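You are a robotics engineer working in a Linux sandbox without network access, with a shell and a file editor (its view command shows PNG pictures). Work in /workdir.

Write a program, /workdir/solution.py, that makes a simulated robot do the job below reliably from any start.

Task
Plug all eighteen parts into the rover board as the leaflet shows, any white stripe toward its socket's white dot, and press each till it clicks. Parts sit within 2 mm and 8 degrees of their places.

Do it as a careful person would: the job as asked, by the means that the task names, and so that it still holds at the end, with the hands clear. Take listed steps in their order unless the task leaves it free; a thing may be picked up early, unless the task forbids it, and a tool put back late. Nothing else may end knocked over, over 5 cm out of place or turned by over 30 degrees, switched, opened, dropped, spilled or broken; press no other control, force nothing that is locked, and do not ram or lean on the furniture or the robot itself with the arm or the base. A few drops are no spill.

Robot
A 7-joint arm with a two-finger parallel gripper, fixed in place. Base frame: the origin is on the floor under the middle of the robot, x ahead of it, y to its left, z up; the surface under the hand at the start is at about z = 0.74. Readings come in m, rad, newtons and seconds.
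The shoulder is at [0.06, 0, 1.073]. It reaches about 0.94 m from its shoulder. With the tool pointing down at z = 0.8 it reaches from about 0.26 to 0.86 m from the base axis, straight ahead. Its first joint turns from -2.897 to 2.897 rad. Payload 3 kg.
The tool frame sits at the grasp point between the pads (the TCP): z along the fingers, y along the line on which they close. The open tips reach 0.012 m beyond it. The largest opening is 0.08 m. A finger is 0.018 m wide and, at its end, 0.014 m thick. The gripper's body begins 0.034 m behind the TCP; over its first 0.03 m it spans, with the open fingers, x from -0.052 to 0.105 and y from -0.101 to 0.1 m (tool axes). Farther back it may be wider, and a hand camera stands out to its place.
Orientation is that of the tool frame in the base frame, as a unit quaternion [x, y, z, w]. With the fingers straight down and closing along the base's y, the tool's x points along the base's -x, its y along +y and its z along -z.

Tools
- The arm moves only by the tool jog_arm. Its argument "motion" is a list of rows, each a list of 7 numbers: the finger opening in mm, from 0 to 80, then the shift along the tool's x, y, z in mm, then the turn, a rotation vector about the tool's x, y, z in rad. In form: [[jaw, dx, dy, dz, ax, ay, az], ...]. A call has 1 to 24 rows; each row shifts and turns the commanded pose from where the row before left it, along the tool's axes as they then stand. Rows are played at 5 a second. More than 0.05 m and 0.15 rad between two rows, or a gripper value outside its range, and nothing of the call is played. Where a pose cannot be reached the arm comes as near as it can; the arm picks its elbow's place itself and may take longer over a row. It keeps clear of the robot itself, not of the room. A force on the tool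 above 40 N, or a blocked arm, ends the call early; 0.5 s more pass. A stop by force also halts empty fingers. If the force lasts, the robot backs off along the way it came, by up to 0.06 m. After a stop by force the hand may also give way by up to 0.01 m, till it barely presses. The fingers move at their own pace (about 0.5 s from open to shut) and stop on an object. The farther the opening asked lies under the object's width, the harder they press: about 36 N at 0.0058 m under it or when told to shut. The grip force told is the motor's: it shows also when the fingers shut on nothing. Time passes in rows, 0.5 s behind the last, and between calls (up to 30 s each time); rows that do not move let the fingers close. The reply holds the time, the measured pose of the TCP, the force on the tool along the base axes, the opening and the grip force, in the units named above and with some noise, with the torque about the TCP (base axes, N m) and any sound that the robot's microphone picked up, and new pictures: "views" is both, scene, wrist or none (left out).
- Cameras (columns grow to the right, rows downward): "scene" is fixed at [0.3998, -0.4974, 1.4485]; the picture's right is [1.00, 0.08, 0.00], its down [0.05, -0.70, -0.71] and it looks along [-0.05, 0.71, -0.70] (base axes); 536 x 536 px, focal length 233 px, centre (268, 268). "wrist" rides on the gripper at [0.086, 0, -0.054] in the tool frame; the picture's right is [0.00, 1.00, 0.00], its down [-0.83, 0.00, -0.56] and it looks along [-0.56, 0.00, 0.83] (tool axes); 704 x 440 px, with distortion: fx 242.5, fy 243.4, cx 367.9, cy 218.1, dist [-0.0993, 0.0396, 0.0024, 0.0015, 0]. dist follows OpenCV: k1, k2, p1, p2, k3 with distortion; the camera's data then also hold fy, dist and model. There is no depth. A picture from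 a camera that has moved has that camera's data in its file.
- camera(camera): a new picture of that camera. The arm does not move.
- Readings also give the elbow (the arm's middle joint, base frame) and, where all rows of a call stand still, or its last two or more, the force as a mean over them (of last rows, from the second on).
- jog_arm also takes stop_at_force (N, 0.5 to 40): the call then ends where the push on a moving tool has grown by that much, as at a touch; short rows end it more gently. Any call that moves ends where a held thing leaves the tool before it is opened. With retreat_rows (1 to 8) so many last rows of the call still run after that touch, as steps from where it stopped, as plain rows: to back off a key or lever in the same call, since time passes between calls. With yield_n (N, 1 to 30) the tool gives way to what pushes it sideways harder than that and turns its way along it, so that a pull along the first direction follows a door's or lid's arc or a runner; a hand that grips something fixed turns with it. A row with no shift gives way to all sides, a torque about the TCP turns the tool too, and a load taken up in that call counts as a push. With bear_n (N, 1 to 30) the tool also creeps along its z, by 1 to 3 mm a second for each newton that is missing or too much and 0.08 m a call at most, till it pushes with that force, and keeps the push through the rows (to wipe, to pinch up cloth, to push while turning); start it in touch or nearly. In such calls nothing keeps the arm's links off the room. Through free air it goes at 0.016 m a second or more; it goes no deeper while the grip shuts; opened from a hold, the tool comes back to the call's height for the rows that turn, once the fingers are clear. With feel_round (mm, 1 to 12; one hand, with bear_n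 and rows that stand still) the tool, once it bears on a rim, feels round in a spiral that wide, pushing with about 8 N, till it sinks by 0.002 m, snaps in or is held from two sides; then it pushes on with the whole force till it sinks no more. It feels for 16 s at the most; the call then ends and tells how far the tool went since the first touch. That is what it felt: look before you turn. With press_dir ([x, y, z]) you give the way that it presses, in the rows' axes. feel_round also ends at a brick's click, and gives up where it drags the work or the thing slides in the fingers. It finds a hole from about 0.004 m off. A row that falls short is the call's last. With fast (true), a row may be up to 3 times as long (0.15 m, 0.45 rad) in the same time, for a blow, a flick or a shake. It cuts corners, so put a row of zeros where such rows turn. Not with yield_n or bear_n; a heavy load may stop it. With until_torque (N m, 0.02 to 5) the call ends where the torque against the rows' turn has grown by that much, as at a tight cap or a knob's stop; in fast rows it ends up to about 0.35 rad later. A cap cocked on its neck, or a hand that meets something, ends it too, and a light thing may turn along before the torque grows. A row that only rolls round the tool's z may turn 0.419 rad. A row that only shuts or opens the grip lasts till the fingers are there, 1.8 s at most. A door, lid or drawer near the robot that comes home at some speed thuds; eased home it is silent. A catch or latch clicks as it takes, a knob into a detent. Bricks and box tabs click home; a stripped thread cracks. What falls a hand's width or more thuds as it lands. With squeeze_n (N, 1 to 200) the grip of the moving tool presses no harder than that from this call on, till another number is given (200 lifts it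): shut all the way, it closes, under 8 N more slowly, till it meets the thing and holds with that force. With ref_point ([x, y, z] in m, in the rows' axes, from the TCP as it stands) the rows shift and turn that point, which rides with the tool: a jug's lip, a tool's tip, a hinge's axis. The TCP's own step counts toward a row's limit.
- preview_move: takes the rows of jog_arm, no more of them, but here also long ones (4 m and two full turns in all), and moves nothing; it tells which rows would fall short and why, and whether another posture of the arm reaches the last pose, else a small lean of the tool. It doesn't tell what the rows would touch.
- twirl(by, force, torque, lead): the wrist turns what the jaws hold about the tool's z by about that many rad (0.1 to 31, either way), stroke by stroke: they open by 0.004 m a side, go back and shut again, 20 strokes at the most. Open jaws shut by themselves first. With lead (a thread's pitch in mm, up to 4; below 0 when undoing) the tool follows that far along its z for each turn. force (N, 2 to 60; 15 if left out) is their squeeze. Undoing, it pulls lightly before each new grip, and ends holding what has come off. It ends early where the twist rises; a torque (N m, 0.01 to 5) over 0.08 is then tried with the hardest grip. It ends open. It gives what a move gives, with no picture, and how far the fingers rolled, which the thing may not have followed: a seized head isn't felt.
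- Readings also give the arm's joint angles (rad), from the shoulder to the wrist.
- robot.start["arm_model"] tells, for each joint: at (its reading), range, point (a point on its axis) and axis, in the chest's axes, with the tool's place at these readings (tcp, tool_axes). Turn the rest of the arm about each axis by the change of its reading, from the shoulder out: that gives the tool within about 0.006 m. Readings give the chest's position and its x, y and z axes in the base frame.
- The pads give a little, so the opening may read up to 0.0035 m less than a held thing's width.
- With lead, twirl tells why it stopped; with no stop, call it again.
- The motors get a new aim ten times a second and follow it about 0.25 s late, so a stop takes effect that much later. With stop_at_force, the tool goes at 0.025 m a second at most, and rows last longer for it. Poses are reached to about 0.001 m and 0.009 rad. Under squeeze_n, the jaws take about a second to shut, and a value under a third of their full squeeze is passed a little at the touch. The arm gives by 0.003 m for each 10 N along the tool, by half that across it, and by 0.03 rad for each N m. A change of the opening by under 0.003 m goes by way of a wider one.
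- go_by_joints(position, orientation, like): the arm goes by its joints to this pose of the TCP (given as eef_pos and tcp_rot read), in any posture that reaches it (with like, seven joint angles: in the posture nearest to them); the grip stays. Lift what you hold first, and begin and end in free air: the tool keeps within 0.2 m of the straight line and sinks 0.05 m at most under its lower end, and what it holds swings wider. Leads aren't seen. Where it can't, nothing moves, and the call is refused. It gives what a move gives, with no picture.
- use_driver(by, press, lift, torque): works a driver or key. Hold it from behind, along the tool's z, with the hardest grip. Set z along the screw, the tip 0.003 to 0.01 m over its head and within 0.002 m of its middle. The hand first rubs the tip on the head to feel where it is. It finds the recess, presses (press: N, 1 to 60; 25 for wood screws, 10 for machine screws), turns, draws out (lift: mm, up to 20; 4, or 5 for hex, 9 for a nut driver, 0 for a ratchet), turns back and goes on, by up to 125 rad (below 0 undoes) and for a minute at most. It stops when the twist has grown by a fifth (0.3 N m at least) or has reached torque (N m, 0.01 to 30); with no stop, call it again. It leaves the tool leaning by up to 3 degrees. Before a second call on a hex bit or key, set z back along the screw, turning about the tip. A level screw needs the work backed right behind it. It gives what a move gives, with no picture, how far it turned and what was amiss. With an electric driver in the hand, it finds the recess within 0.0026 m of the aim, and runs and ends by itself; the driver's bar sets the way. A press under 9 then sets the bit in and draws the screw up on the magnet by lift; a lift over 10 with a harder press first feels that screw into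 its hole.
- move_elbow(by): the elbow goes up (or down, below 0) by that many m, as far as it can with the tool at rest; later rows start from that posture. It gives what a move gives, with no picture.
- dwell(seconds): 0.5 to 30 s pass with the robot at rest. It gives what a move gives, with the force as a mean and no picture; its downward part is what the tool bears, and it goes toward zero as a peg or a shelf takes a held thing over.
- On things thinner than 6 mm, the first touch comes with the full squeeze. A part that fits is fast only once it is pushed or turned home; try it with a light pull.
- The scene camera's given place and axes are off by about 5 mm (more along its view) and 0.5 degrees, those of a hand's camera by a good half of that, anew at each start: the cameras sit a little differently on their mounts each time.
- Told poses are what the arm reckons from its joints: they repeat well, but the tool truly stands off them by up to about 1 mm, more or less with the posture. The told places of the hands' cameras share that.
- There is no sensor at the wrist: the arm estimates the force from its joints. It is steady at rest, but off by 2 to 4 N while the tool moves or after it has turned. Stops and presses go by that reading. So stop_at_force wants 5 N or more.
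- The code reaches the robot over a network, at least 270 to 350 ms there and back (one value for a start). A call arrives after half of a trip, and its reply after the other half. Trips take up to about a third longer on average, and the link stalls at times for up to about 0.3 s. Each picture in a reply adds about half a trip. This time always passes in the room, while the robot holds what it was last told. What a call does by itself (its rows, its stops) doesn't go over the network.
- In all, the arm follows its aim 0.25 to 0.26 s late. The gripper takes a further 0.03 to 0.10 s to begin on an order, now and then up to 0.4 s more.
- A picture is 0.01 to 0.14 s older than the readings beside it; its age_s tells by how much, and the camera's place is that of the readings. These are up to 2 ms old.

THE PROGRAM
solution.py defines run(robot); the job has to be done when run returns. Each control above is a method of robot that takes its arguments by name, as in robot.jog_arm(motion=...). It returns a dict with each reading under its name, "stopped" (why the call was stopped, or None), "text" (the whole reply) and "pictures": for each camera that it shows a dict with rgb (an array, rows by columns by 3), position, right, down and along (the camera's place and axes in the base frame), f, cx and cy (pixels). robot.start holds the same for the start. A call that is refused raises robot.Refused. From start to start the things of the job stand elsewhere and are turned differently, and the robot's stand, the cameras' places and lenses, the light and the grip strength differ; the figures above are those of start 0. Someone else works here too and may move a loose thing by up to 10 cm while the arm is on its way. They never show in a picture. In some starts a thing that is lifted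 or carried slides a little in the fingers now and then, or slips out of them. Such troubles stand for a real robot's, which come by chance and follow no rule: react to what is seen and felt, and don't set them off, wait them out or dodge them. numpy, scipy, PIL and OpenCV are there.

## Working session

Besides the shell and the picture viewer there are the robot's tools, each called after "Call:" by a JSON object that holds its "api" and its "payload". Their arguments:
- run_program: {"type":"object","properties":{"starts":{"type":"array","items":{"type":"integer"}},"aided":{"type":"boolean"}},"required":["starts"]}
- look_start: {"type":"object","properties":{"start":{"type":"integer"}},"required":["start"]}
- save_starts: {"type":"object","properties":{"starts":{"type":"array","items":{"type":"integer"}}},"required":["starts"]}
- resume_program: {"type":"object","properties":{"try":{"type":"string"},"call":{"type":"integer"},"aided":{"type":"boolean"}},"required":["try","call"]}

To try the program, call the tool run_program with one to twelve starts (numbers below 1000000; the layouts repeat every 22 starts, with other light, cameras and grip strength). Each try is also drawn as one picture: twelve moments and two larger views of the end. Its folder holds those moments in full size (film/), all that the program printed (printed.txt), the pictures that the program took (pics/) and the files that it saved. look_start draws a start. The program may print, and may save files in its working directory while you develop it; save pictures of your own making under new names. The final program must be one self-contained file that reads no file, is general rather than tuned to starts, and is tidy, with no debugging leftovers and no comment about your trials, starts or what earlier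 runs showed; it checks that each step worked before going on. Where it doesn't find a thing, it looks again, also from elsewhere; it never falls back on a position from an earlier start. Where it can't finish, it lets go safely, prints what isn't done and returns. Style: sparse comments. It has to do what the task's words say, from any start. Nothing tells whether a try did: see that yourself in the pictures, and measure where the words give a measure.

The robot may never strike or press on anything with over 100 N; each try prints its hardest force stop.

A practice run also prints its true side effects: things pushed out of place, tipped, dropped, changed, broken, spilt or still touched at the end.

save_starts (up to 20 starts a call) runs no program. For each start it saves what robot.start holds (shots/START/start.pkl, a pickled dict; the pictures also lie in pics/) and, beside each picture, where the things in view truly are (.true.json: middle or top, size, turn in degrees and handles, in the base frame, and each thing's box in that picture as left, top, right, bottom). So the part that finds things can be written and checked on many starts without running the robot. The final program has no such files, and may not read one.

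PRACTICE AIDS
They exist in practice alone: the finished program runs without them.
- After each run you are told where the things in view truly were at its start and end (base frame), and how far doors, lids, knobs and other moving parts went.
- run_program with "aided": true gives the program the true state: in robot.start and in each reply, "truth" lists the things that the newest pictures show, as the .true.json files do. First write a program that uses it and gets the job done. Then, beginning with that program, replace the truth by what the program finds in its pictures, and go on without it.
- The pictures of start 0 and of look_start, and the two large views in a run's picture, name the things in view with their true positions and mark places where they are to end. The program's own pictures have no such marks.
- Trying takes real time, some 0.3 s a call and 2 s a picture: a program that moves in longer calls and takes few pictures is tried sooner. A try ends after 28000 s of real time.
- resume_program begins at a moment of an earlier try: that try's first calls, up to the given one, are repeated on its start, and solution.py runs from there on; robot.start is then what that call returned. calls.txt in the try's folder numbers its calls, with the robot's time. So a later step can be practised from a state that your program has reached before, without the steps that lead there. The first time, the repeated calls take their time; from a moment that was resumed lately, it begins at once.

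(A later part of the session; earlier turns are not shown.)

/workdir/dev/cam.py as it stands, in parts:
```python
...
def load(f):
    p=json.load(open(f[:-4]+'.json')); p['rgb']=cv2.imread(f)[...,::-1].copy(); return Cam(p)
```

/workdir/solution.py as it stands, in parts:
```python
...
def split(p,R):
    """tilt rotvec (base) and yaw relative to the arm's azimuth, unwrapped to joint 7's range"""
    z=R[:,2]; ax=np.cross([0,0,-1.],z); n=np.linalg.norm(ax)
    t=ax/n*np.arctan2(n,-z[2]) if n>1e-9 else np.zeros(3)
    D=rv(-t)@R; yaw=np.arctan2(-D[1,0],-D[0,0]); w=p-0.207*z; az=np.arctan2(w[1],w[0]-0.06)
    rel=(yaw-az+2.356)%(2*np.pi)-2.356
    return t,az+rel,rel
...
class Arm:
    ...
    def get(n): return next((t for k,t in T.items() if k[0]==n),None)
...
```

```bash
mkdir -p /workdir/src; cd /workdir
cat > src/00_head.py <<'E'
"""Plug the eighteen parts into the rover board. Lengths are in mm, poses are 4 x 4 matrices."""
import itertools

import cv2
import numpy as np
from scipy.optimize import least_squares
from scipy.spatial import ConvexHull
from scipy.spatial.transform import Rotation

cv2.setNumThreads(1)
EX, EY, EZ = np.eye(3)
DEG = np.pi / 180


# ---------------------------------------------------------------- geometry

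def rot(vector):
    return cv2.Rodrigues(np.asarray(vector, float))[0]


def rotvec(R):
    return Rotation.from_matrix(R[:3, :3]).as_rotvec()


def pose(R=np.eye(3), p=(0, 0, 0)):
    T = np.eye(4)
    T[:3, :3], T[:3, 3] = R, p
    return T


def inv(T):
    return pose(T[:3, :3].T, -T[:3, 3] @ T[:3, :3])


def apply(T, points):
    return np.asarray(points) @ T[:3, :3].T + T[:3, 3]


def shifted(T, by):
    return pose(T[:3, :3], T[:3, 3] + by)


def twist(x):
    return pose(rot(x[3:]), x[:3])


def untwist(T):
    return np.r_[T[:3, 3], rotvec(T)]


def norm(v):
    return np.linalg.norm(v, axis=-1)


def unit(v):
    return v / np.maximum(norm(v), 1e-9)[..., None]


def angle(a, b):
    return np.arccos(np.clip(np.sum(unit(a) * unit(b), -1), -1, 1))


def ramp(x, zero, one):
    return np.clip((x - zero) / (one - zero), 0, 1)


def facing(direction):
    """Axes whose z is the given direction."""
    z = unit(np.asarray(direction, float))
    x = unit(np.cross(z, EZ if abs(z[2]) < 0.999 else EY))
    return np.c_[x, np.cross(z, x), z]


def blur(image, sigma):
    return cv2.GaussianBlur(image, (0, 0), sigma).reshape(image.shape)
E
cat > src/10_shape.py <<'E'
# ---------------------------------------------------------------- solid models

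def box(material, x0, x1, y0, y1, z0, z1):
    return material, np.array([[x0, y0], [x1, y0], [x1, y1], [x0, y1]], float), z0, z1


def block(material, x, y, length, width, z0, z1):
    return box(material, x - length / 2, x + length / 2, y - width / 2, y + width / 2, z0, z1)


def prism(material, x, y, radius, z0, z1, sides=16, turn=0.0):
    a = turn + np.arange(sides) * 2 * np.pi / sides
    return material, np.c_[x + radius * np.cos(a), y + radius * np.sin(a)], z0, z1


def frame(material, x, y, length, width, wall, z0, z1):
    return [solid for s in (-0.5, 0.5) for solid in (
        block(material, x, y + s * (width - wall), length, wall, z0, z1),
        block(material, x + s * (length - wall), y, wall, width - 2 * wall, z0, z1))]


class Shape:
    """Convex prisms along z. Faces of one material tag and one normal share a shade."""

    def __init__(self, solids, origin=(0, 0, 0)):
        points, self.faces, normals, owner, shades, shade = [], [], [], [], {}, [0]
        for k, (material, outline, z0, z1) in enumerate(solids):
            n, first = len(outline), len(points)
            points += [(*xy, z) for z in (z0, z1) for xy in outline]
            faces = [(np.arange(n, 2 * n), EZ), (np.arange(n), -EZ)]
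            for i in range(n if z1 - z0 > 0.25 else 0):
                j = (i + 1) % n
                dx, dy = unit(outline[j] - outline[i])
                faces.append((np.array([i, j, j + n, i + n]), np.array([dy, -dx, 0])))
            for corners, normal in faces:
                self.faces.append(first + corners)
                normals.append(normal)
                owner.append(k)
                shade.append(shades.setdefault((material, *np.round(normal * 1.4)), len(shades) + 1))
        self.points = np.array(points) - origin
        self.normals, self.owner, self.shade = np.array(normals), np.array(owner), np.array(shade)
        self.offsets = np.sum(self.normals * self.points[[f[0] for f in self.faces]], 1)
        self.material = ["none"] + [key[0].rstrip("0123456789") for key in shades]
        self.tags = [s[0] for s in solids]
        self.lo = np.array([[*s[1].min(0), s[2]] for s in solids]) - origin
        self.hi = np.array([[*s[1].max(0), s[3]] for s in solids]) - origin
        self.below = self.hi[:, None] <= self.lo[None] + 0.02
        self.radius = norm(self.points).max()
        self.orders = {}

    def order(self, eye):
        """Faces from back to front."""
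        over, under = eye > self.lo, eye < self.hi
        key = over.tobytes() + under.tobytes()
        if key not in self.orders:
            above = self.below.transpose(1, 0, 2)
            hides = ~((above & ~over[:, None]) | (self.below & ~under[:, None])).any(2)
            hides &= (above | self.below).any(2) | np.tri(len(hides), k=-1, dtype=bool)
            level = np.zeros(len(hides))
            for _ in hides:
                level, before = (hides * (level + 1)).max(1), level
                if (level == before).all():
                    break
            self.orders[key] = np.argsort(level[self.owner], kind="stable")
        return self.orders[key]

    def render(self, T, focal, size):
        """Face numbers, from 1, as a pinhole camera sees them with the shape at T."""
        eye = inv(T)[:3, 3]
        P = apply(T, self.points)
        pixels = np.round((P[:, :2] / P[:, 2:] * focal + (size - 1) / 2) * 16).astype(np.int32)
        image = np.zeros((size, size), np.uint16)
        order = self.order(eye)
        for k in order[(self.normals @ eye > self.offsets)[order]].tolist():
            cv2.fillConvexPoly(image, pixels[self.faces[k]], k + 1, 8, 4)
        return image

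    def depth(self, T, faces, rays):
        k = faces.astype(int) - 1
        normals = self.normals @ T[:3, :3].T
        along = np.minimum(np.sum(normals[k] * rays, -1), -1e-3)
        depth = (self.offsets + normals @ T[:3, 3])[k] / along
        return np.where(faces > 0, np.clip(depth, T[2, 3] - self.radius, T[2, 3] + self.radius), 1e4)
E
cat > src/30_fit.py <<'E'
# ---------------------------------------------------------------- pictures and model fitting

CAMERA = pose(np.c_[EY, unit(np.array([-0.827, 0, -0.562])), unit(np.array([-0.562, 0, 0.827]))], (86, 0, -54))
OPPONENT = np.array([[1, 1, 1], [1.2247, -1.2247, 0], [0.7071, 0.7071, -1.4142]], np.float32) / 3
FINE = 3


class Lens:
    """What is learnt about the hand camera: its true mounting, colour cast and softness."""

    def __init__(self):
        self.mount, self.gain, self.softness = np.eye(4), np.ones(3, np.float32), 1.0


class Picture:
    def __init__(self, reading, lens):
        data = reading["pictures"]["wrist"]
        u, _, v = np.linalg.svd(np.c_[data["right"], data["down"], data["along"]])
        self.told = pose(u @ v, np.array(data["position"]) * 1000)
        self.rgb, self.lens = data["rgb"], lens
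        self.focal = np.array([data["f"], data.get("fy", data["f"])])
        self.centre = np.array([data["cx"], data["cy"]])
        self.dist = np.array(data.get("dist", np.zeros(5)), float)
        self.tool = pose(Rotation.from_quat(reading["tcp_rot"]).as_matrix(), np.array(reading["eef_pos"]) * 1000)
        self.opening = reading["width"] * 1000
        self.clear = np.ones(self.rgb.shape[:2], np.uint8)
        self.hide(self.tool, corners([-60, -110, -45], [24, 110, -32]))
        for side in (-1, 1):
            for lo, hi in (((-11, -1.5, -11), (11, 17, 14)), ((-12, 7, -45), (12, 31, -8))):
                self.hide(self.tool, (corners(lo, hi) + EY * self.opening / 2) * [1, side, 1])

    @property
    def T(self):
        return self.told @ self.lens.mount

    def pixels(self, P):
        """Pixel places of points in the camera's frame."""
        depth = np.maximum(P[..., 2], 0.3 * norm(P))
        x, y = P[..., 0] / depth, P[..., 1] / depth
        k1, k2, p1, p2, k3 = self.dist
        r = x * x + y * y
        g = 1 + r * (k1 + r * (k2 + r * k3))
        bent = np.stack([x * g + 2 * p1 * x * y + p2 * (r + 2 * x * x), y * g + p1 * (r + 2 * y * y) + 2 * p2 * x * y], -1)
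        return (bent * self.focal + self.centre).astype(np.float32)

    def project(self, points):
        return self.pixels(apply(inv(self.T), points))

    def hide(self, T, points):
        outline = cv2.convexHull(self.project(apply(T, points)))
        cv2.fillConvexPoly(self.clear, np.round(outline).astype(np.int32), 0)

    def sample(self, pixels, smooth=0.0):
        rgb = self.rgb.astype(np.float32) * self.lens.gain
        rgb = blur(rgb, smooth) if smooth > 0.3 else rgb
        colours = cv2.remap(rgb, pixels, None, cv2.INTER_CUBIC, borderMode=cv2.BORDER_REPLICATE)
        return np.maximum(colours, 0), cv2.remap(self.clear, pixels, None, cv2.INTER_NEAREST) > 0

    def shows(self, points):
        uv = np.round(self.project(points)).astype(int)
        inside = ((uv >= 0) & (uv < self.clear.shape[::-1])).all(-1)
        uv = np.where(inside[..., None], uv, 0)
        return inside & (self.clear[uv[..., 1], uv[..., 0]] > 0)


def corners(lo, hi):
    return np.array(list(itertools.product(*zip(lo, hi))), float)


class Crop:
    """A square pinhole view of one spot, cut from a picture at `step` mm a pixel."""

    def __init__(self, picture, spot, half, step):
        distance = norm(spot - picture.T[:3, 3])
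        self.T = pose(facing(spot - picture.T[:3, 3]), picture.T[:3, 3])
        self.inverse, self.step = inv(self.T), step
        self.size, self.focal = int(2 * half / step), distance / step
        u = (np.arange(self.size) - (self.size - 1) / 2) / self.focal
        self.rays = np.stack(np.broadcast_arrays(u[None], u[:, None], 1.0), -1)
        pixels = picture.pixels(self.rays @ (picture.T[:3, :3].T @ self.T[:3, :3]).T)
        mid = self.size // 2
        scale = np.sqrt(abs(np.linalg.det(pixels[[mid, mid + 1], [mid + 1, mid]] - pixels[mid, mid]))) + 1e-6
        softness = max(picture.lens.softness, 0.6 * scale)
        rgb, self.valid = picture.sample(pixels, np.sqrt(softness ** 2 - picture.lens.softness ** 2))
        self.softness = min(softness / scale, 5.0)
        self.level = max(np.median(rgb.mean(2)[self.valid]) if self.valid.any() else 0, 20)
        self.image = rgb @ OPPONENT.T / np.float32(self.level + 10)
        rows = np.arange(self.size * FINE) // FINE
        self.cell = rows[:, None] * self.size + rows


class Match:
    """A shape drawn into a crop, its faces shaded to suit the crop best."""

    def __init__(self, shape, T, crop):
        self.shape, self.crop, self.T, n = shape, crop, crop.inverse @ T, crop.size
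        self.faces = shape.render(self.T, crop.focal * FINE, n * FINE)
        shades = shape.shade[self.faces]
        self.used = np.flatnonzero(np.bincount(np.r_[0, shades.ravel()]))
        count = len(self.used)
        index = np.searchsorted(self.used, np.arange(self.used[-1] + 1))[shades]
        cover = np.bincount((crop.cell * count + index).ravel(), minlength=n * n * count)
        self.cover = blur(cover.astype(np.float32).reshape(n, n, count) / FINE ** 2, crop.softness)
        ground = self.cover[..., :1]
        free = ((ground[..., 0] > 0.97) & crop.valid).astype(np.float32)[..., None]
        stack = np.concatenate([crop.image * free, free], 2)
        wide = 1.0 + 1.3 * crop.softness
        stack = blur(stack, wide) + 0.02 * cv2.blur(stack, (15, 15))
        backdrop = stack[..., :3] / (stack[..., 3:] + 1e-6)
        rest = crop.image - ground * backdrop
        A = (self.cover[..., 1:] * crop.valid[..., None]).reshape(n * n, -1)
        area = A.sum(0) + 1e-3
        sums = A.T @ rest.reshape(-1, 3)
        means = A.T @ crop.image.reshape(-1, 3) / area[:, None]
        self.colours = np.linalg.solve(A.T @ A + np.diag(0.02 * area + 0.3), sums + means * (0.02 * area + 0.3)[:, None])
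        self.model = ground * backdrop + (A @ self.colours.astype(np.float32)).reshape(n, n, 3)
        self.backdrop, self.wide = backdrop, wide
        error = (crop.image - self.model) * crop.valid[..., None]
        self.error = error - 0.8 * blur(error, 2 * wide)
        self.spread = 0.02 + 0.05 * blur(np.maximum(crop.image[..., 0], self.model[..., 0]), 1.5)
        self.misfit = np.sum(self.error ** 2, 2) / self.spread ** 2

    def normal_equations(self):
        """For a small shift and turn of the shape along its own axes."""
        crop, cover = self.crop, self.cover
        gx, gy = (cv2.Sobel(self.model, -1, *d, scale=1 / 8) for d in ((1, 0), (0, 1)))
        edges = cv2.erode(crop.valid.astype(np.uint8), np.ones((3, 3))) & (cover.max(2) < 0.97)
        at = np.nonzero(edges)
        depth = self.shape.depth(self.T, self.faces[FINE // 2::FINE, FINE // 2::FINE], crop.rays).astype(np.float32)
        depth = cv2.erode(depth, np.ones((2 * int(crop.softness + 1) + 1,) * 2))[at]
        depth = np.where(depth < 9e3, depth, self.T[2, 3])
        rays, gx, gy = crop.rays[at], gx[at], gy[at]
        pull = np.stack([gx, gy, -gx * rays[:, :1] - gy * rays[:, 1:2]], -1) * (-crop.focal / depth)[:, None, None]
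        pull = pull @ self.T[:3, :3]
        J = np.concatenate([pull, np.cross(apply(inv(self.T), rays * depth[:, None])[:, None], pull)], 2)
        # an edge's weight must not grow with its contrast, nor with glare
        scale = self.spread[at] ** 2 + 0.1 * crop.softness ** 2 * np.sum(gx ** 2 + gy ** 2, 1)
        weight = 1 / (scale + 0.25 * np.sum(self.error[at] ** 2, 1))
        W = (J * weight[:, None, None]).reshape(-1, 6)
        return W.T @ J.reshape(-1, 6), W.T @ self.error[at].ravel()


def refine(pairs, T, prior=None, spread=None, rounds=8, settled=0.03):
    """Fit one pose to (shape, crop) pairs; returns it and its information matrix."""
    hold = np.diag(1 / np.square(spread)) if spread is not None else np.zeros((6, 6))
    reach = max(shape.radius for shape, _ in pairs)
    lever = np.r_[1, 1, 1, reach, reach, reach]
    for _ in range(rounds):
        H, g = (0.1 * sum(terms) for terms in zip(*(Match(s, T, c).normal_equations() for s, c in pairs)))
        if prior is not None:
            g = g + hold @ untwist(inv(T) @ prior)
        step = 1.3 * np.linalg.solve(H + hold + np.diag(0.3 * lever ** 2), g)
        if prior is not None:
            step /= np.maximum(1, 1 + 0.3 * np.diag(hold) / np.diag(H + hold))
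        size = np.abs(step * lever).max()
        T = T @ twist(step * min(1, 2.5 * pairs[0][1].step / max(size, 1e-9)))
        if size < settled:
            break
    return T, H
E
cat > dev/load.py <<'E'
import os
os.environ['OPENBLAS_NUM_THREADS']='1'
import glob,pickle,time,sys
for _f in sorted(glob.glob('/workdir/src/*.py')): exec(compile(open(_f).read(),_f,'exec'))
np.set_printoptions(precision=2,suppress=True,linewidth=200)
_IO=np.linalg.inv(OPPONENT)
def show(im,k=3,g=0.7,s=110):
    rgb=np.clip(im@_IO.T*s/255,0,1)**g*255
    return cv2.resize(rgb.astype(np.uint8)[...,::-1],None,fx=k,fy=k,interpolation=cv2.INTER_CUBIC)
def overlay(m,k=3):
    im=show(m.crop.image,k); f=m.shape.shade[m.shape.render(m.T,m.crop.focal*k,m.crop.size*k)]
    e=np.zeros(f.shape,bool); e[1:]|=f[1:]!=f[:-1]; e[:,1:]|=f[:,1:]!=f[:,:-1]
    im[e]=(im[e]*0.45+np.array([0,255,255])*0.55).astype(np.uint8); return im
def grid(ims,cols):
    ims=list(ims); h=max(i.shape[0] for i in ims); w=max(i.shape[1] for i in ims)
    ims=[cv2.copyMakeBorder(i,0,h-i.shape[0],0,w-i.shape[1],0) for i in ims]
    while len(ims)%cols: ims.append(ims[0]*0)
    return np.vstack([np.hstack(ims[i:i+cols]) for i in range(0,len(ims),cols)])
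def readlog(run): return [o for o in pickle.load(open(f'/workdir/runs/{run}/log.pkl','rb')) if 'wrist' in o['pictures']]
E
cat > dev/fitboard.py <<'E'
from load import *
x,O,B=pickle.load(open('/workdir/dev/cal0.pkl','rb'))
lens=Lens(); lens.mount=pose(rot(-x[3:]*1e-3),x[:3]); lens.softness=0.8
obs=readlog('003_start0')[:9]+[o for o in readlog('004_start0') if o['tag']==('board',)]
pics=[Picture(o,lens) for o in obs]
T0=pose(B.T,O*1000)@pose(p=(-5,-3.5,0))
# name: x,y,len,wid,rowgap,dot dx
S={f'm{i}':[-104.7+42*i,54.3,24,11.5,0,-16.5] for i in range(4)}
S.update({f'd{i}':[-104.7+42*i,3.5,22.5,6.3,6.2,-16.3] for i in range(4)})
S.update(k1=[65.5,3.5,18.5,6.3,5.5,-15],k2=[105.3,3.5,18.5,6.3,5.5,-15],f1=[65.3,64.5,18.5,6.3,0,0],f2=[105.3,64.5,18.5,6.3,0,0],f3=[85.3,37.5,18.5,6.3,0,0],
 mcu=[-90.3,-46.1,42.5,6.3,7.6,-27],gy=[-31.5,-46.1,22.5,6.3,6.2,-16.2],ra=[17.5,-46.1,22.5,6.3,6.2,-20],v5=[65.5,-46.1,22.5,6.3,6.2,-16.7],bz=[105.3,-46.1,14,6.3,0,0])
def shp(v):
    x,y,l,w,g,d,h,wall,r=v
    s=[q for k in ((-1,1) if abs(g)>1 else (0,)) for q in frame('black',x,y+k*g,l,w,wall,0,h)]
    if abs(d)>1: s.append(prism('white',x+d,y,r,0,0.1,20))
    sh=Shape(s); sh.radius=170; return sh
V={k:np.array(v+[6.5,1.3,3.0],float) for k,v in S.items()}
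def crops(p,T,k):
    c=apply(T,[V[k][0]-3,V[k][1],3]); d=c-p.T[:3,3]
    if norm(d)>230 or -d[2]/norm(d)<0.55 or p.shows(c+corners([-14,-14,0],[14,14,0])).mean()<0.9: return None
    return Crop(p,c,V[k][2]/2+12,max(0.35,norm(d)/330))
Ts=[T0]*len(pics)
for it in range(3):
    for i,p in enumerate(pics):
        pr=[(shp(V[k]),c) for k in V if (c:=crops(p,Ts[i],k))]
        if len(pr)>3:
            t=time.time(); Ts[i],H=refine(pr,Ts[i],T0,[1,1,1,.003,.003,.003],6,0.01)
            if it==2: print(i,len(pr),untwist(inv(T0)@Ts[i])*[1,1,1,1e3,1e3,1e3],round(time.time()-t,2))
    for k in V:
        cs=[(Ts[i],c) for i,p in enumerate(pics) if (c:=crops(p,Ts[i],k))]
        def res(v):
            sh=shp(v); return np.concatenate([((m:=Match(sh,T,c)).error/(0.05+0.05*c.image[...,:1])).ravel() for T,c in cs])
        for _ in range(2):
            r=res(V[k]); J=np.array([(res(V[k]+e*.25)-res(V[k]-e*.25))/.5 for e in np.eye(9)]).T
            w=1/(1+r*r/4); V[k]=V[k]-np.clip(np.linalg.solve(J.T@(J*w[:,None])+np.eye(9),J.T@(r*w)),-.7,.7)
        if it==2: print(k,len(cs),V[k])
p=pics[5]; ms=[Match(shp(V[k]),Ts[5],c) for k in V if (c:=crops(p,Ts[5],k))][-6:]
cv2.imwrite('/tmp/a.png',grid([overlay(m,2) for m in ms]+[show(m.crop.image,2) for m in ms]+[show(m.model,2) for m in ms],6))
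E
cd dev; time python3 fitboard.py
```

```text
1 16 [ 0.34 -0.34  0.9   2.12 -0.95  0.41] 0.31
2 8 [ 0.16 -0.26  0.53 -6.02  2.08 -0.35] 0.45
3 9 [ 0.08 -0.03  0.53  1.75  2.26 -0.09] 0.48
4 8 [ 0.19 -0.13  0.67 -0.24  2.05  0.92] 0.53
5 13 [ 0.13 -0.15  0.61  1.74  0.58  0.02] 0.61
6 7 [ 0.44 -0.58  0.95  1.4  -0.54  0.13] 0.31
7 12 [ 0.16 -0.08  0.67  1.86 -0.96  0.1 ] 0.43
8 7 [ 0.7  -0.47  0.76 -3.09 -5.38 -2.58] 0.27
9 10 [ 0.04 -0.35  0.71  0.83  0.69 -0.37] 0.29
10 13 [ 0.18 -0.06  0.82  1.62  0.34 -0.25] 0.49
11 9 [ 0.44 -0.28  1.23  9.28 -1.12 -0.38] 0.12
12 18 [ 0.3  -0.09  0.61  2.75 -0.21  0.85] 0.23
13 11 [ 0.43 -0.19  0.58  0.57 -6.88 -0.84] 0.18
14 15 [ 0.25 -0.04  0.89  0.91  0.62  0.19] 0.49
15 11 [ 0.35 -0.21  0.83 -0.74 -0.4   0.69] 0.22
16 10 [ 0.51 -0.01  0.74  2.26 -1.57 -1.16] 0.36
17 13 [  0.25   0.37   1.28 -14.9   -0.9    2.31] 0.26
18 10 [ 0.29  0.    0.89 -9.39 -0.64  0.37] 0.36
m0 6 [-104.24   54.42   22.8    10.49    0.    -16.34    7.01    0.87    2.8 ]
m1 10 [-62.26  54.18  22.92  10.26   0.   -16.68   7.22   0.82   2.89]
m2 9 [-20.31  54.12  22.9   10.33   0.   -16.88   7.38   1.02   2.84]
m3 10 [ 21.46  54.25  22.92  10.32   0.   -17.04   7.2    0.87   2.9 ]
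d0 9 [-104.      3.36   22.43    6.15    6.29  -16.14    7.55    1.01    2.81]
d1 13 [-62.23   3.41  22.52   6.11   6.29 -16.26   7.47   1.02   2.83]
d2 15 [-20.36   3.46  22.51   6.17   6.3  -16.44   7.42   1.05   2.88]
d3 17 [ 21.39   3.44  22.41   6.1    6.3  -16.63   7.31   1.08   2.9 ]
k1 12 [ 65.19   3.4   19.17   5.99   5.49 -15.19   7.25   1.16   2.88]
k2 8 [104.9    3.36  19.02   5.99   5.51 -15.4    7.23   1.2    2.89]
f1 7 [65.1  63.83 18.42  5.88  0.    0.    7.43  1.04  3.  ]
f2 3 [104.62  63.8   18.29   6.07   0.     0.     7.33   1.4    3.  ]
f3 10 [85.05 37.21 18.39  6.12  0.    0.    7.31  1.01  3.  ]
mcu 12 [-90.13 -46.31  41.97   6.17   7.54 -26.8    7.36   1.     2.88]
gy 17 [-31.39 -46.22  22.56   6.26   6.27 -16.35   7.24   1.04   2.88]
ra 17 [ 17.48 -46.16  22.61   6.19   6.27 -19.93   7.15   1.01   2.88]
v5 13 [ 65.32 -46.16  22.66   6.2    6.25 -16.92   7.16   1.03   2.88]
bz 12 [105.02 -46.21  14.18   6.29   0.     0.     7.3    1.03   3.  ]
real	2m7.610s
user	2m4.098s
sys	0m3.344s
```

View /tmp/a.png

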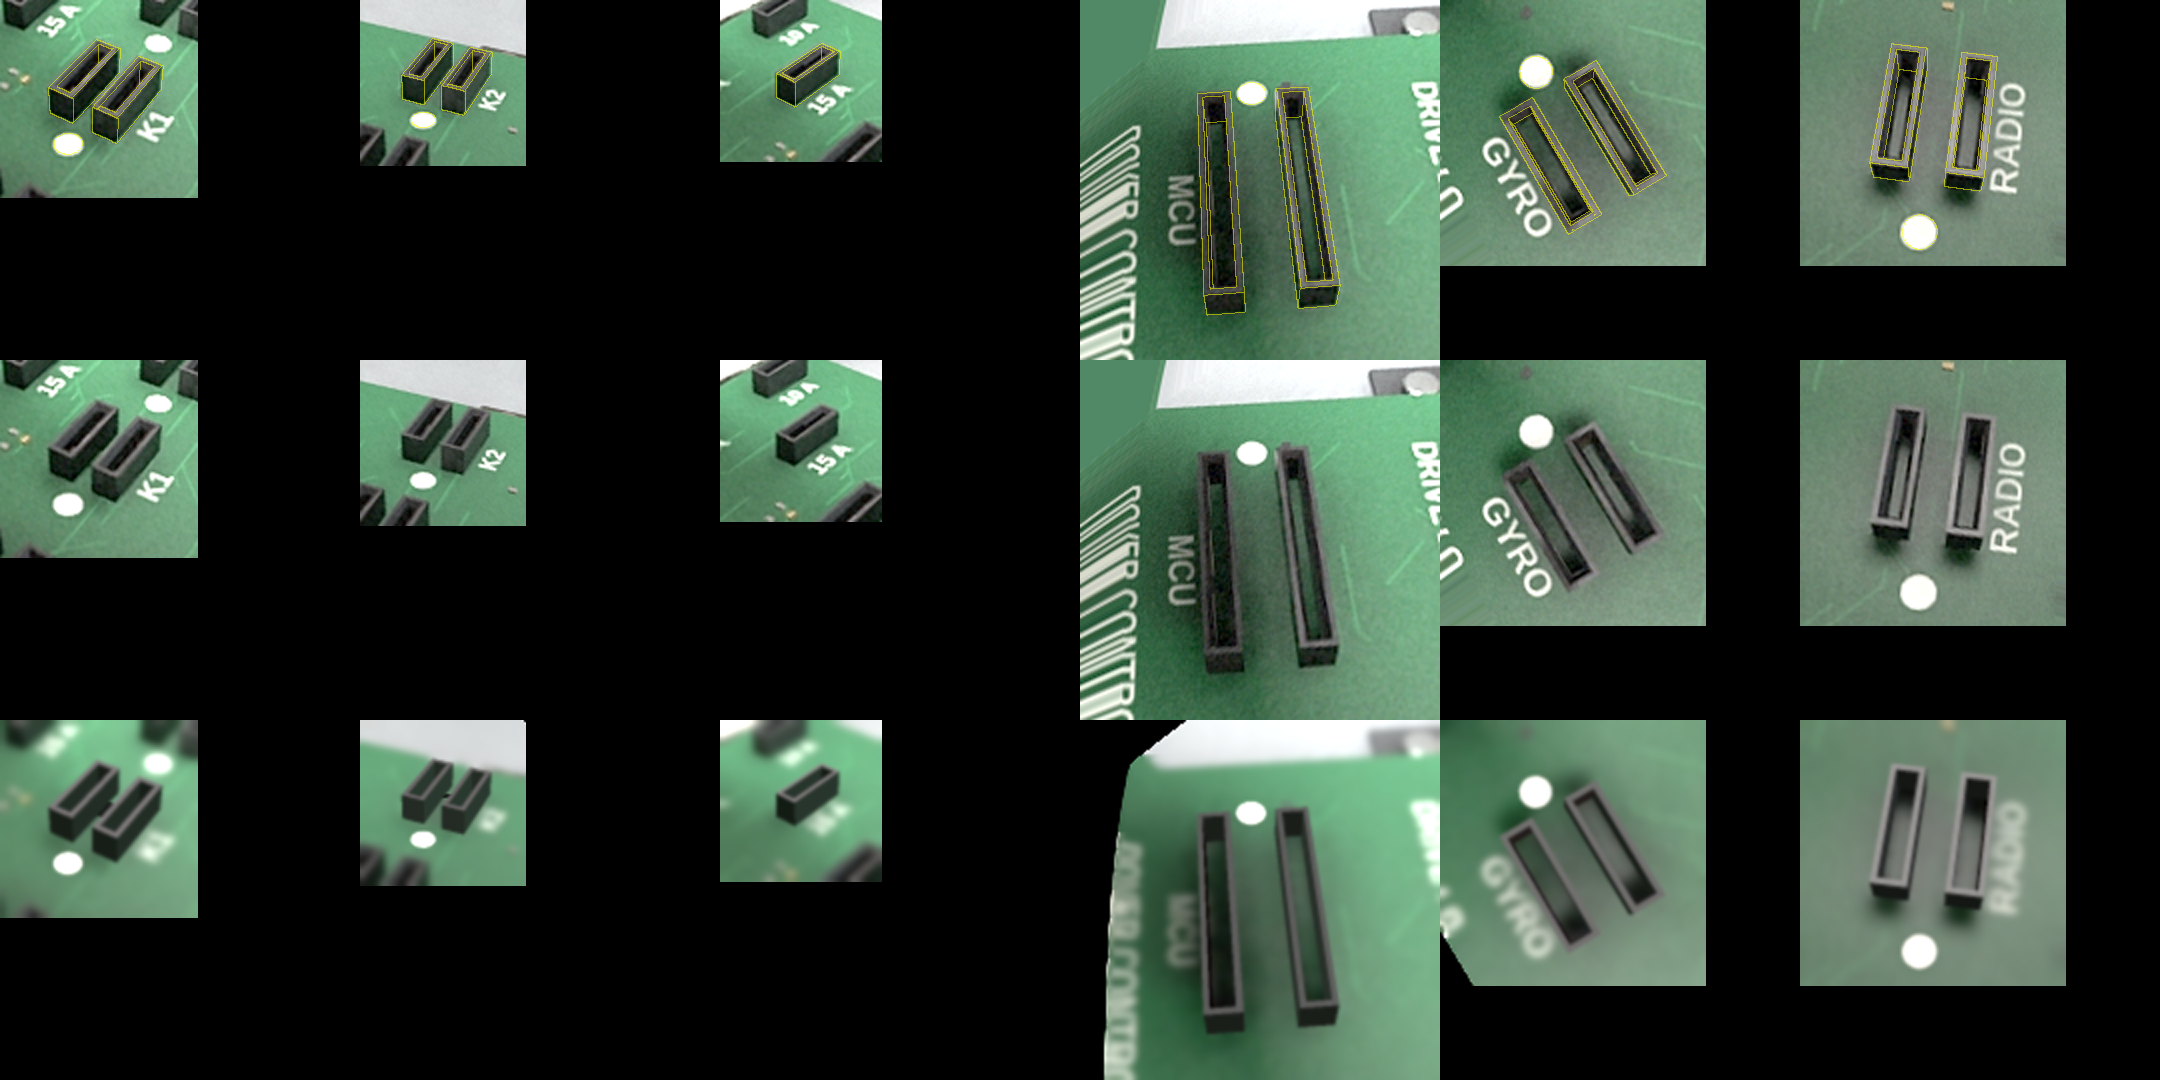

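```bash
cd /workdir
cat > src/20_models.py <<'E'
TABLE = 740.0
BOARD_TOP = 762.5
SOCKET_TOP = 7.3


class Socket:
    """A place on the board: x runs along the rows, away from the white dots, and y toward the leaflet."""

    def __init__(self, label, kind, step, x, y, length, width, row=0.0, dot=None):
        self.label, self.kind, self.step, self.at = label, kind, step, np.array([x, y, 0.0])
        self.dot = None if dot is None else self.at - dot * EX
        solids = [s for k in {-row, row} for s in frame("black", x, y + k, length, width, 1.03, 0, SOCKET_TOP)]
        self.boxes = [(np.array([x - length / 2, y + k - width / 2, 0]), np.array([x + length / 2, y + k + width / 2, SOCKET_TOP]))
                      for k in {-row, row}]
        self.shape = Shape(solids + ([] if dot is None else [prism("white", x - dot, y, 2.9, 0, 0.1)]))
        self.half = length / 2 + 12


SOCKETS = (
    [Socket(f"MOTOR {i + 1}", "terminal plug", 2, 42 * i - 105, 51, 23, 10.4, 0, 17.0) for i in range(4)]
    + [Socket("7.5 A", "brown fuse", 2, 65, 60.8, 18.5, 6.1), Socket("10 A", "red fuse", 2, 105, 60.8, 18.5, 6.1),
       Socket("15 A", "blue fuse", 2, 85, 34, 18.5, 6.1)]
    + [Socket(f"DRIVE {i + 1}", "motor driver", 3, 42 * i - 105, 0, 22.6, 6.2, 6.33, 16.5) for i in range(4)]
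    + [Socket(f"K{i + 1}", "relay", 3, 65 + 40 * i, 0, 19.2, 6.1, 5.5, 15.4) for i in range(2)]
    + [Socket("MCU", "controller", 4, -91, -50, 42.2, 6.2, 7.6, 27.0), Socket("GYRO", "gyro", 4, -32, -50, 22.6, 6.2, 6.33, 16.5),
       Socket("RADIO", "radio", 4, 17, -50, 22.6, 6.2, 6.33, 20.0), Socket("5 V", "regulator", 4, 65, -50, 22.6, 6.2, 6.33, 17.0),
       Socket("BUZZER", "buzzer", 4, 105, -50, 14.2, 6.2)])
PCB = np.array([-126.0, -76.0, -1.6]), np.array([126.0, 76.0, 0.0])
E
cat > src/40_arm.py <<'E'
# ---------------------------------------------------------------- the arm

SHOULDER = np.array([60.0, 0.0, 1073.0])
TURN_RANGE = -1.95, 3.52


def pointing_down(heading, pitch=0.0):
    """Tool axes with the camera looking toward `heading`; a positive pitch lowers the camera."""
    return rot(EZ * heading) @ np.diag([-1.0, 1, -1]) @ rot(-EY * pitch)


def attitude(T):
    """The tool's lean (a rotation vector), its heading, and that heading as the last joint sees it."""
    z = T[:3, 2]
    lean = unit(np.cross(-EZ, z)) * angle(-EZ, z)
    x = rot(-lean) @ T[:3, 0]
    wrist = T[:3, 3] - 207 * z - SHOULDER
    azimuth = np.arctan2(wrist[1], wrist[0])
    turn = (np.arctan2(-x[1], -x[0]) - azimuth + 0.75 * np.pi) % (2 * np.pi) - 0.75 * np.pi
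    return lean, azimuth + turn, turn


def stretch(T):
    """Distance from the shoulder to the wrist; the arm is straight at 719."""
    d = T[:3, 3] - 207 * T[:3, 2] - SHOULDER
    along = d @ T[:3, 2]
    return np.hypot(along, np.sqrt(max(d @ d - along ** 2, 0)) - 88)


def reachable(T):
    return 250 < stretch(T) < 712 and TURN_RANGE[0] < attitude(T)[2] < TURN_RANGE[1]


def between(A, B, step=45.0, turn=0.13):
    """Poses from A (left out) to B, turning the way that the last joint allows."""
    (lean0, heading0, _), (lean1, heading1, _) = attitude(A), attitude(B)
    swing = np.hypot(1.1 * norm(lean1 - lean0), heading1 - heading0)
    count = int(max(1, np.ceil(norm(B[:3, 3] - A[:3, 3]) / step), np.ceil(swing / turn)))
    return [pose(rot(lean0 + f * (lean1 - lean0)) @ pointing_down(heading0 + f * (heading1 - heading0)),
                 A[:3, 3] + f * (B[:3, 3] - A[:3, 3])) for f in np.arange(1, count + 1) / count]


def looking_at(spot, heading, height, back, pitch=0.0):
    """The tool pose that puts the camera that far above and behind a spot."""
    R = pointing_down(heading, pitch)
    eye = spot + height * EZ - back * np.array([np.cos(heading), np.sin(heading), 0])
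    return pose(R, eye - R @ CAMERA[:3, 3])


class Arm:
    def __init__(self, robot):
        self.robot, self.lens, self.picture = robot, Lens(), None
        self.note(robot.start)
        self.jaw = min(self.opening, 80.0)

    def note(self, reading):
        self.reading = reading
        self.T = pose(Rotation.from_quat(reading["tcp_rot"]).as_matrix(), np.array(reading["eef_pos"]) * 1000)
        self.opening = reading["width"] * 1000
        self.force = np.array(reading.get("mean force", reading["ft_force"]))
        if "wrist" in reading["pictures"]:
            self.picture = Picture(reading, self.lens)

    def play(self, poses, jaw=None, look=False, **options):
        """Go through the poses, one a row. False if the arm was stopped or fell short."""
        self.jaw = self.jaw if jaw is None else float(np.clip(jaw, 0, 80))
        rows = [[self.jaw, *map(float, untwist(inv(a) @ b).round(5))] for a, b in zip([self.T] + poses, poses)]
        while rows:
            now, rows = rows[:24], rows[24:]
            self.note(self.robot.jog_arm(motion=now, views="wrist" if look and not rows else "none", **options))
            if self.reading["stopped"] or "out of reach" in self.reading["text"]:
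                return False
        return True

    def move(self, *stops, step=45.0, **options):
        poses = []
        for stop in stops:
            poses += between(poses[-1] if poses else self.T, stop, step) + [stop]
        return self.play(poses + [stops[-1]], **options)

    def wait(self, rows=3, **options):
        return self.play([self.T] * rows, **options)
E
cat > src/50_board.py <<'E'
# ---------------------------------------------------------------- finding the board

def plan_view(picture, T, lo, hi, step):
    """The plane z = 0 of the frame T as seen in a picture; rows run along y."""
    x, y = np.meshgrid(np.arange(lo[0], hi[0], step), np.arange(lo[1], hi[1], step))
    P = apply(inv(picture.T) @ T, np.stack([x, y, 0 * x], -1))
    rgb, valid = picture.sample(picture.pixels(P))
    return rgb, valid & (P[..., 2] > 0.4 * norm(P)), norm(P)


def greenness(rgb):
    return ramp((rgb[..., 1] - np.maximum(rgb[..., 0], rgb[..., 2])) / (rgb[..., 1] + 15), 0.06, 0.16)


def board_outline(picture):
    """The likeliest place of a green plate of the board's size, and the share of it that is seen."""
    lo, step = np.array([-400.0, -1000.0]), 4.0
    rgb, valid, distance = plan_view(picture, pose(p=BOARD_TOP * EZ), lo, (1100, 1000), step)
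    green = ((2 * cv2.morphologyEx(greenness(rgb), cv2.MORPH_CLOSE, np.ones((5, 5))) - 1) * (valid & (distance < 800))).astype(np.float32)
    x, y = np.meshgrid(*[(np.arange(91) - 45) * step] * 2)
    best = -1e9, None
    for heading in np.arange(0, 180, 4) * DEG:
        c, s = np.cos(heading), np.sin(heading)
        outside = np.maximum(abs(c * x + s * y) - PCB[1][0], abs(c * y - s * x) - PCB[1][1])
        plate = (outside < 0) / np.sum(outside < 0)
        score = cv2.filter2D(green, -1, plate, borderType=cv2.BORDER_CONSTANT)
        score -= cv2.filter2D(np.maximum(green, 0), -1, ((outside > 4) & (outside < 24)) * 2 * plate.max(), borderType=cv2.BORDER_CONSTANT)
        _, top, _, at = cv2.minMaxLoc(score)
        if top > best[0]:
            best = top, pose(rot(EZ * heading), (*(lo + step * np.array(at)), BOARD_TOP))
    score, T = best
    return (T if T[:3, 1] @ (T[:3, 3] - SHOULDER) > 0 else T @ pose(rot(EZ * np.pi))), score


def dot_contrast(picture, T):
    """How well the white dots and dark sockets stand out if the board is at T."""
    dots = np.array([s.dot for s in SOCKETS if s.dot is not None])
    walls = np.array([(lo + hi) / 2 + EX * k * (hi - lo) for s in SOCKETS[4:] for lo, hi in s.boxes for k in (-0.35, 0.35)])
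    grey = np.log(blur(picture.rgb[..., 0].astype(np.float32), 0.8) + 15)
    local = grey - cv2.medianBlur(grey, 5) + grey - blur(grey, 5)
    values = [cv2.remap(local, picture.project(np.einsum("nij,kj->nki", T[:, :3, :3], P) + T[:, None, :3, 3]), None, cv2.INTER_LINEAR)
              for P in (dots, walls)]
    return np.minimum(values[0], 1).mean(1) - values[1].mean(1)


def snap_to_dots(picture, T):
    for reach in (14, 3):
        grid = np.linspace(-reach, reach, 15)
        tries = np.array([T @ twist([x, y, 0, 0, 0, a / 200]) for x in grid for y in grid for a in grid])
        scores = dot_contrast(picture, tries)
        T = tries[np.argmax(scores)]
    return T, scores.max()


def socket_crops(picture, T, coarse=1.0, farthest=260):
    pairs = []
    for socket in SOCKETS:
        spot = apply(T, socket.at + (-3, 0, 3))
        ray = spot - picture.T[:3, 3]
        if norm(ray) < farthest and -unit(ray)[2] > 0.45 and picture.shows(apply(T, socket.at + corners((-16, -7, 0), (10, 7, 5)))).any():
            pairs.append((socket.shape, Crop(picture, spot, socket.half, coarse * max(0.45, norm(ray) / 280))))
    return pairs


def locate_board(picture, T, spread, coarse=(1.0,), farthest=260):
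    """The board's pose in one picture, with its information matrix."""
    prior, H = T, np.zeros((6, 6))
    for factor in coarse:
        pairs = socket_crops(picture, T, factor, farthest)
        if pairs:
            T, H = refine(pairs, T, prior, spread, 7, 0.05 * factor)
    return T, H


def calibrate(lens, sightings, board):
    """Fit the camera's mounting and the board's place to (picture, board in the camera's frame, information)."""
    weights = []
    for picture, seen, H in sightings:
        covariance = np.linalg.inv(H + 1e-6 * np.eye(6)) + np.diag(np.square([0.3, 0.3, 0.3, 0.002, 0.002, 0.001]))
        weights.append(np.linalg.cholesky(np.linalg.inv(covariance)).T)

    def unpack(x):
        return twist(x[:6]), board @ twist([*x[6:9], 0, 0, x[9]])

    def errors(x):
        mount, T = unpack(x)
        fits = [W @ untwist(inv(picture.told @ mount @ seen) @ T) for (picture, seen, _), W in zip(sightings, weights)]
        return np.r_[np.concatenate(fits), x[:3] / 4, x[3:6] / 0.007, (T[2, 3] - BOARD_TOP) / HEIGHT_DOUBT]

    fit = least_squares(errors, np.r_[untwist(lens.mount), np.zeros(4)], x_scale=[1, 1, 1, .005, .005, .005, 1, 1, 1, .005],
                        loss="soft_l1", f_scale=2)
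    lens.mount, board = unpack(fit.x)
    return board, fit.fun[:-7].reshape(-1, 6)


HEIGHT_DOUBT = 3.0


def estimate_softness(picture, board):
    lens, errors, options = picture.lens, [], (0.6, 0.8, 1.0, 1.2, 1.45, 1.7, 2.0, 2.4)
    pairs = socket_crops(picture, board)
    scale = lens.softness
    for softness in options:
        total = 0
        for shape, crop in pairs:
            before, crop.softness = crop.softness, crop.softness * softness / scale
            match = Match(shape, board, crop)
            if not errors:
                crop.near = cv2.dilate((match.cover[..., 0] < 0.9).astype(np.uint8), np.ones((5, 5))) > 0
            total += np.sum(np.square(crop.image - match.model)[crop.near & crop.valid])
            crop.softness = before
        errors.append(total)
    return options[int(np.argmin(errors))]
E
cat > dev/t_board.py <<'E'
from load import *
ims=[]
for s in range(20):
    d=pickle.load(open(f'/workdir/shots/{s}/start.pkl','rb')); p=Picture(d,Lens()); t=time.time()
    T,sc=board_outline(p); T2,c=snap_to_dots(p,T)
    print(s,T2[:2,3],round(np.degrees(np.arctan2(T2[1,0],T2[0,0])),1),round(sc,2),round(c,2),untwist(inv(T)@T2)[[0,1,5]],round(time.time()-t,1), 'reach M1',round(stretch(pose(pointing_down(0),apply(T2,[-105,51,20])))))
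    rgb,v,_=plan_view(p,shifted(T2,-20*EZ),(-450,-330),(480,220),3); ims.append((255*(rgb.clip(0,255)/255)**.6*v[...,None]).astype(np.uint8)[::-1,:,::-1])
cv2.imwrite('/tmp/a.png',grid(ims,4))
E
cd dev; python3 t_board.py
```

```text
0 [505.37 596.38] -57.3 0.94 2.05 [ 6.01  2.43 -0.02] 3.7 reach M1 749
1 [500.27 449.59] -57.8 0.75 0.91 [-1.17  1.12 -0.03] 3.8 reach M1 627
2 [468.46 555.28] -57.8 0.97 1.73 [ 0.86 -0.03 -0.03] 3.6 reach M1 696
3 [468.15 486.04] -58.5 0.47 0.52 [-2.69  6.82 -0.04] 3.8 reach M1 639
4 [500.55 515.97] -58.4 0.35 0.48 [-3.16  2.46  0.03] 3.6 reach M1 681
5 [525.24 557.17] -57.6 0.71 1.06 [1.61 5.13 0.04] 3.6 reach M1 728
6 [433.56 590.07] -57.8 0.85 1.2 [-0.84  2.45 -0.03] 3.7 reach M1 710
7 [537.92 550.41] -57.7 0.86 1.44 [ 2.39  0.7  -0.03] 3.9 reach M1 729
8 [427.84 592.71] -57.4 0.79 1.87 [ 1.56  3.58 -0.02] 3.6 reach M1 709
9 [721.24 -35.81] -103.0 0.67 1.76 [2.43 6.01 0.02] 3.6 reach M1 654
10 [390.14 625.64] -57.8 0.97 1.69 [ 3.16  0.45 -0.03] 3.6 reach M1 724
11 [649.56 444.3 ] -58.5 0.87 1.78 [7.99 6.43 0.03] 3.5 reach M1 722
12 [535.89 485.8 ] -57.5 0.96 1.4 [ 4.    2.   -0.03] 3.5 reach M1 676
13 [670.47  12.86] -102.7 0.98 1.87 [2.45 3.15 0.02] 3.5 reach M1 609
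14 [565.33 521.94] -57.8 0.95 1.56 [4.45 3.59 0.04] 3.5 reach M1 723
15 [464.9  559.01] -57.4 0.88 1.41 [-1.99  2.43 -0.02] 3.7 reach M1 697
16 [504.73 522.73] -58.1 0.52 0.93 [-2.    2.    0.03] 3.6 reach M1 689
17 [430.34 592.48] -58.3 0.59 0.72 [-2.41  4.45 -0.04] 3.5 reach M1 711
18 [531.3  549.94] -57.8 0.97 1.44 [ 3.56  1.58 -0.03] 3.5 reach M1 725
19 [389.91 562.47] -57.7 0.79 1.79 [-1.18  2.89  0.04] 3.5 reach M1 666
```

View /tmp/a.png

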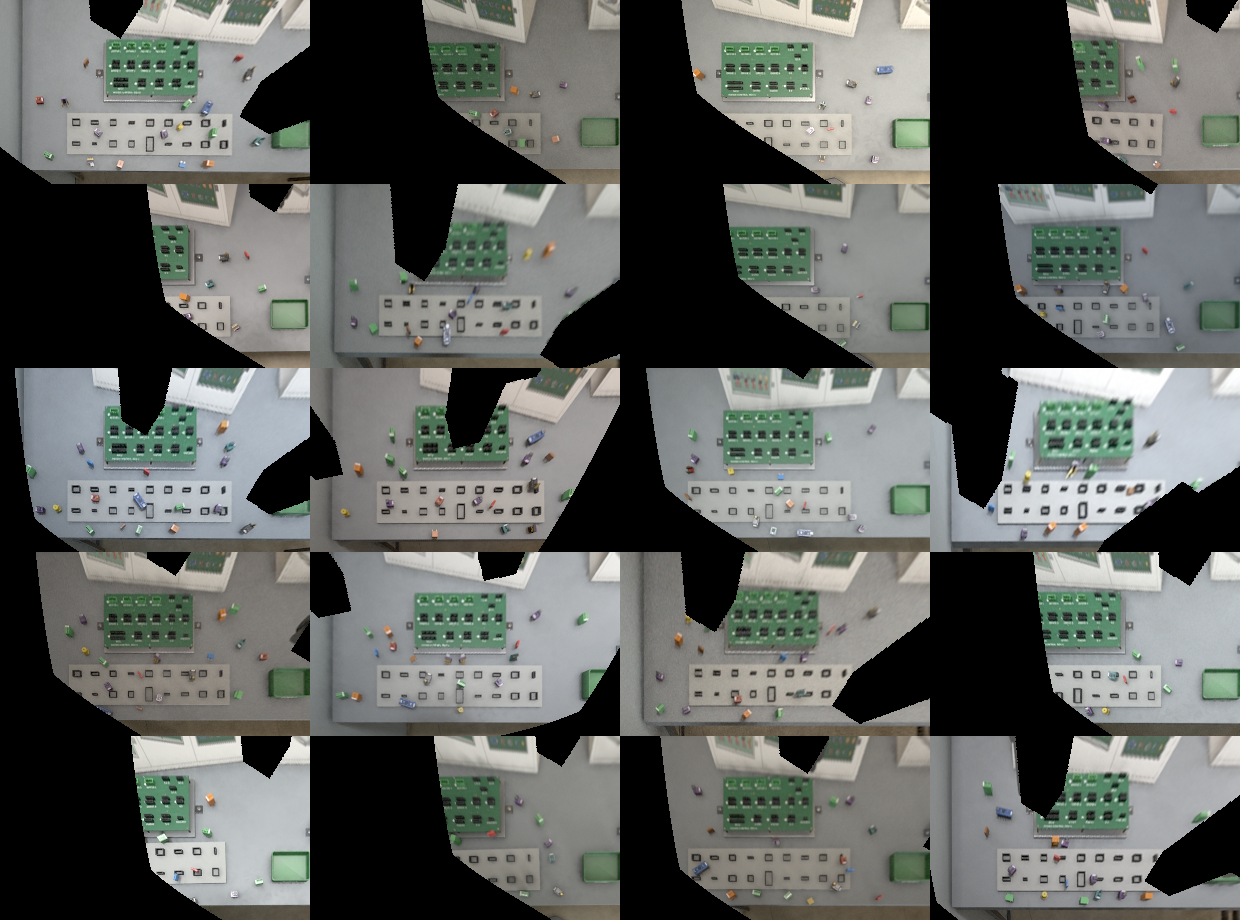

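```bash
cd /workdir; cat > dev/build.py <<'E'
import glob,sys
txt='\n\n'.join(open(f).read() for f in sorted(glob.glob('/workdir/src/*.py')))
for extra in sys.argv[1:]: txt+='\n\n'+open(extra).read()
open('/workdir/solution.py','w').write(txt)
print(len(txt.split('\n')),'lines')
E
cat > dev/x_collect.py <<'E'
import pickle,time
HAND=np.array([[x,y,z] for x in (-55,40) for y in (-105,105) for z in (-30,-150)]+[[0,y,12] for y in (-55,55)]+[[110,y,-33] for y in (-20,20)],float)
def run(robot):
    a=Arm(robot); t0=time.time(); log=[dict(robot.start,tag=('start',))]; TT={}
    def note(tag):
        log.append(dict(a.reading,tag=tag))
        for t in a.reading.get('truth',[]): TT[(t['name'],tuple(t['centre']))]=t
    B,_=board_outline(a.picture); Y=np.arctan2(B[1,1],B[0,1])
    a.move(looking_at(apply(B,[0,-20,0]),Y,260,110),look=True); note(('first',))
    B,_=board_outline(a.picture); B,c=snap_to_dots(a.picture,B); Y=np.arctan2(B[1,1],B[0,1]); log[0]['board']=B
    parts=lambda:[t for t in TT.values() if t['name'].endswith(('module','relay','plug','fuse'))]
    def free(T):
        P=apply(inv(B)@T,HAND)
        if (P[:,1]-80-(30 if P[:,0].min()>335 or P[:,0].max()<-150 else 0)>(P[:,2]+22)*0.6).any(): return False
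        return P[:,0].min()>-385 and P[:,2].min()>13 and reachable(T)
    def shot(T,tag):
        if free(T): a.move(T,look=True); note(tag); return True
    for y,h,b,pt in ((-1.4,150,60,0),(-0.7,200,20,-0.35),(0,150,70,0),(0,130,140,0.35),(0.9,200,80,0),(1.6,150,60,0),(2.4,170,40,0),(3.1,170,30,0)):
        shot(looking_at(apply(B,[0,-20,0]),Y+y,h,b,pt),('board',))
    for k,y in enumerate((-85,-185,-285)):
        for x in np.linspace(300,-250,5)[::-1 if k%2 else 1]:
            shot(looking_at(apply(B,[x,y,-15]),Y,190,0),('survey',))
    print('survey',len(log),len(parts()),round(time.time()-t0))
    rng=np.random.default_rng(0)
    for i,t in enumerate(sorted(parts(),key=lambda t:np.array(t['centre'])@B[:3,0])):
        c=np.array(t['centre'])*1000; az=np.arctan2(c[1],c[0]-60); first=True
        for j,y in enumerate(np.arange(-1.9+rng.random()*0.3,3.5,1.05)[::1 if i%2 else -1]):
            for h,b in ((92,65 if j%2 else 35),(100,110),(130,160)):
                T=looking_at(np.r_[c[:2],752],az+y,h,b)
                if free(T):
                    if first and free(shifted(T,50*EZ)): a.move(shifted(a.T,50*EZ),shifted(T,50*EZ))
                    first=False; shot(T,(i,t['name'],t['centre'])); break
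    print(len(log),round(time.time()-t0))
    log[0]['all']=list(TT.values()); pickle.dump(log,open('log.pkl','wb'))
E
python3 dev/build.py dev/x_collect.py
```

```text
587 lines
```

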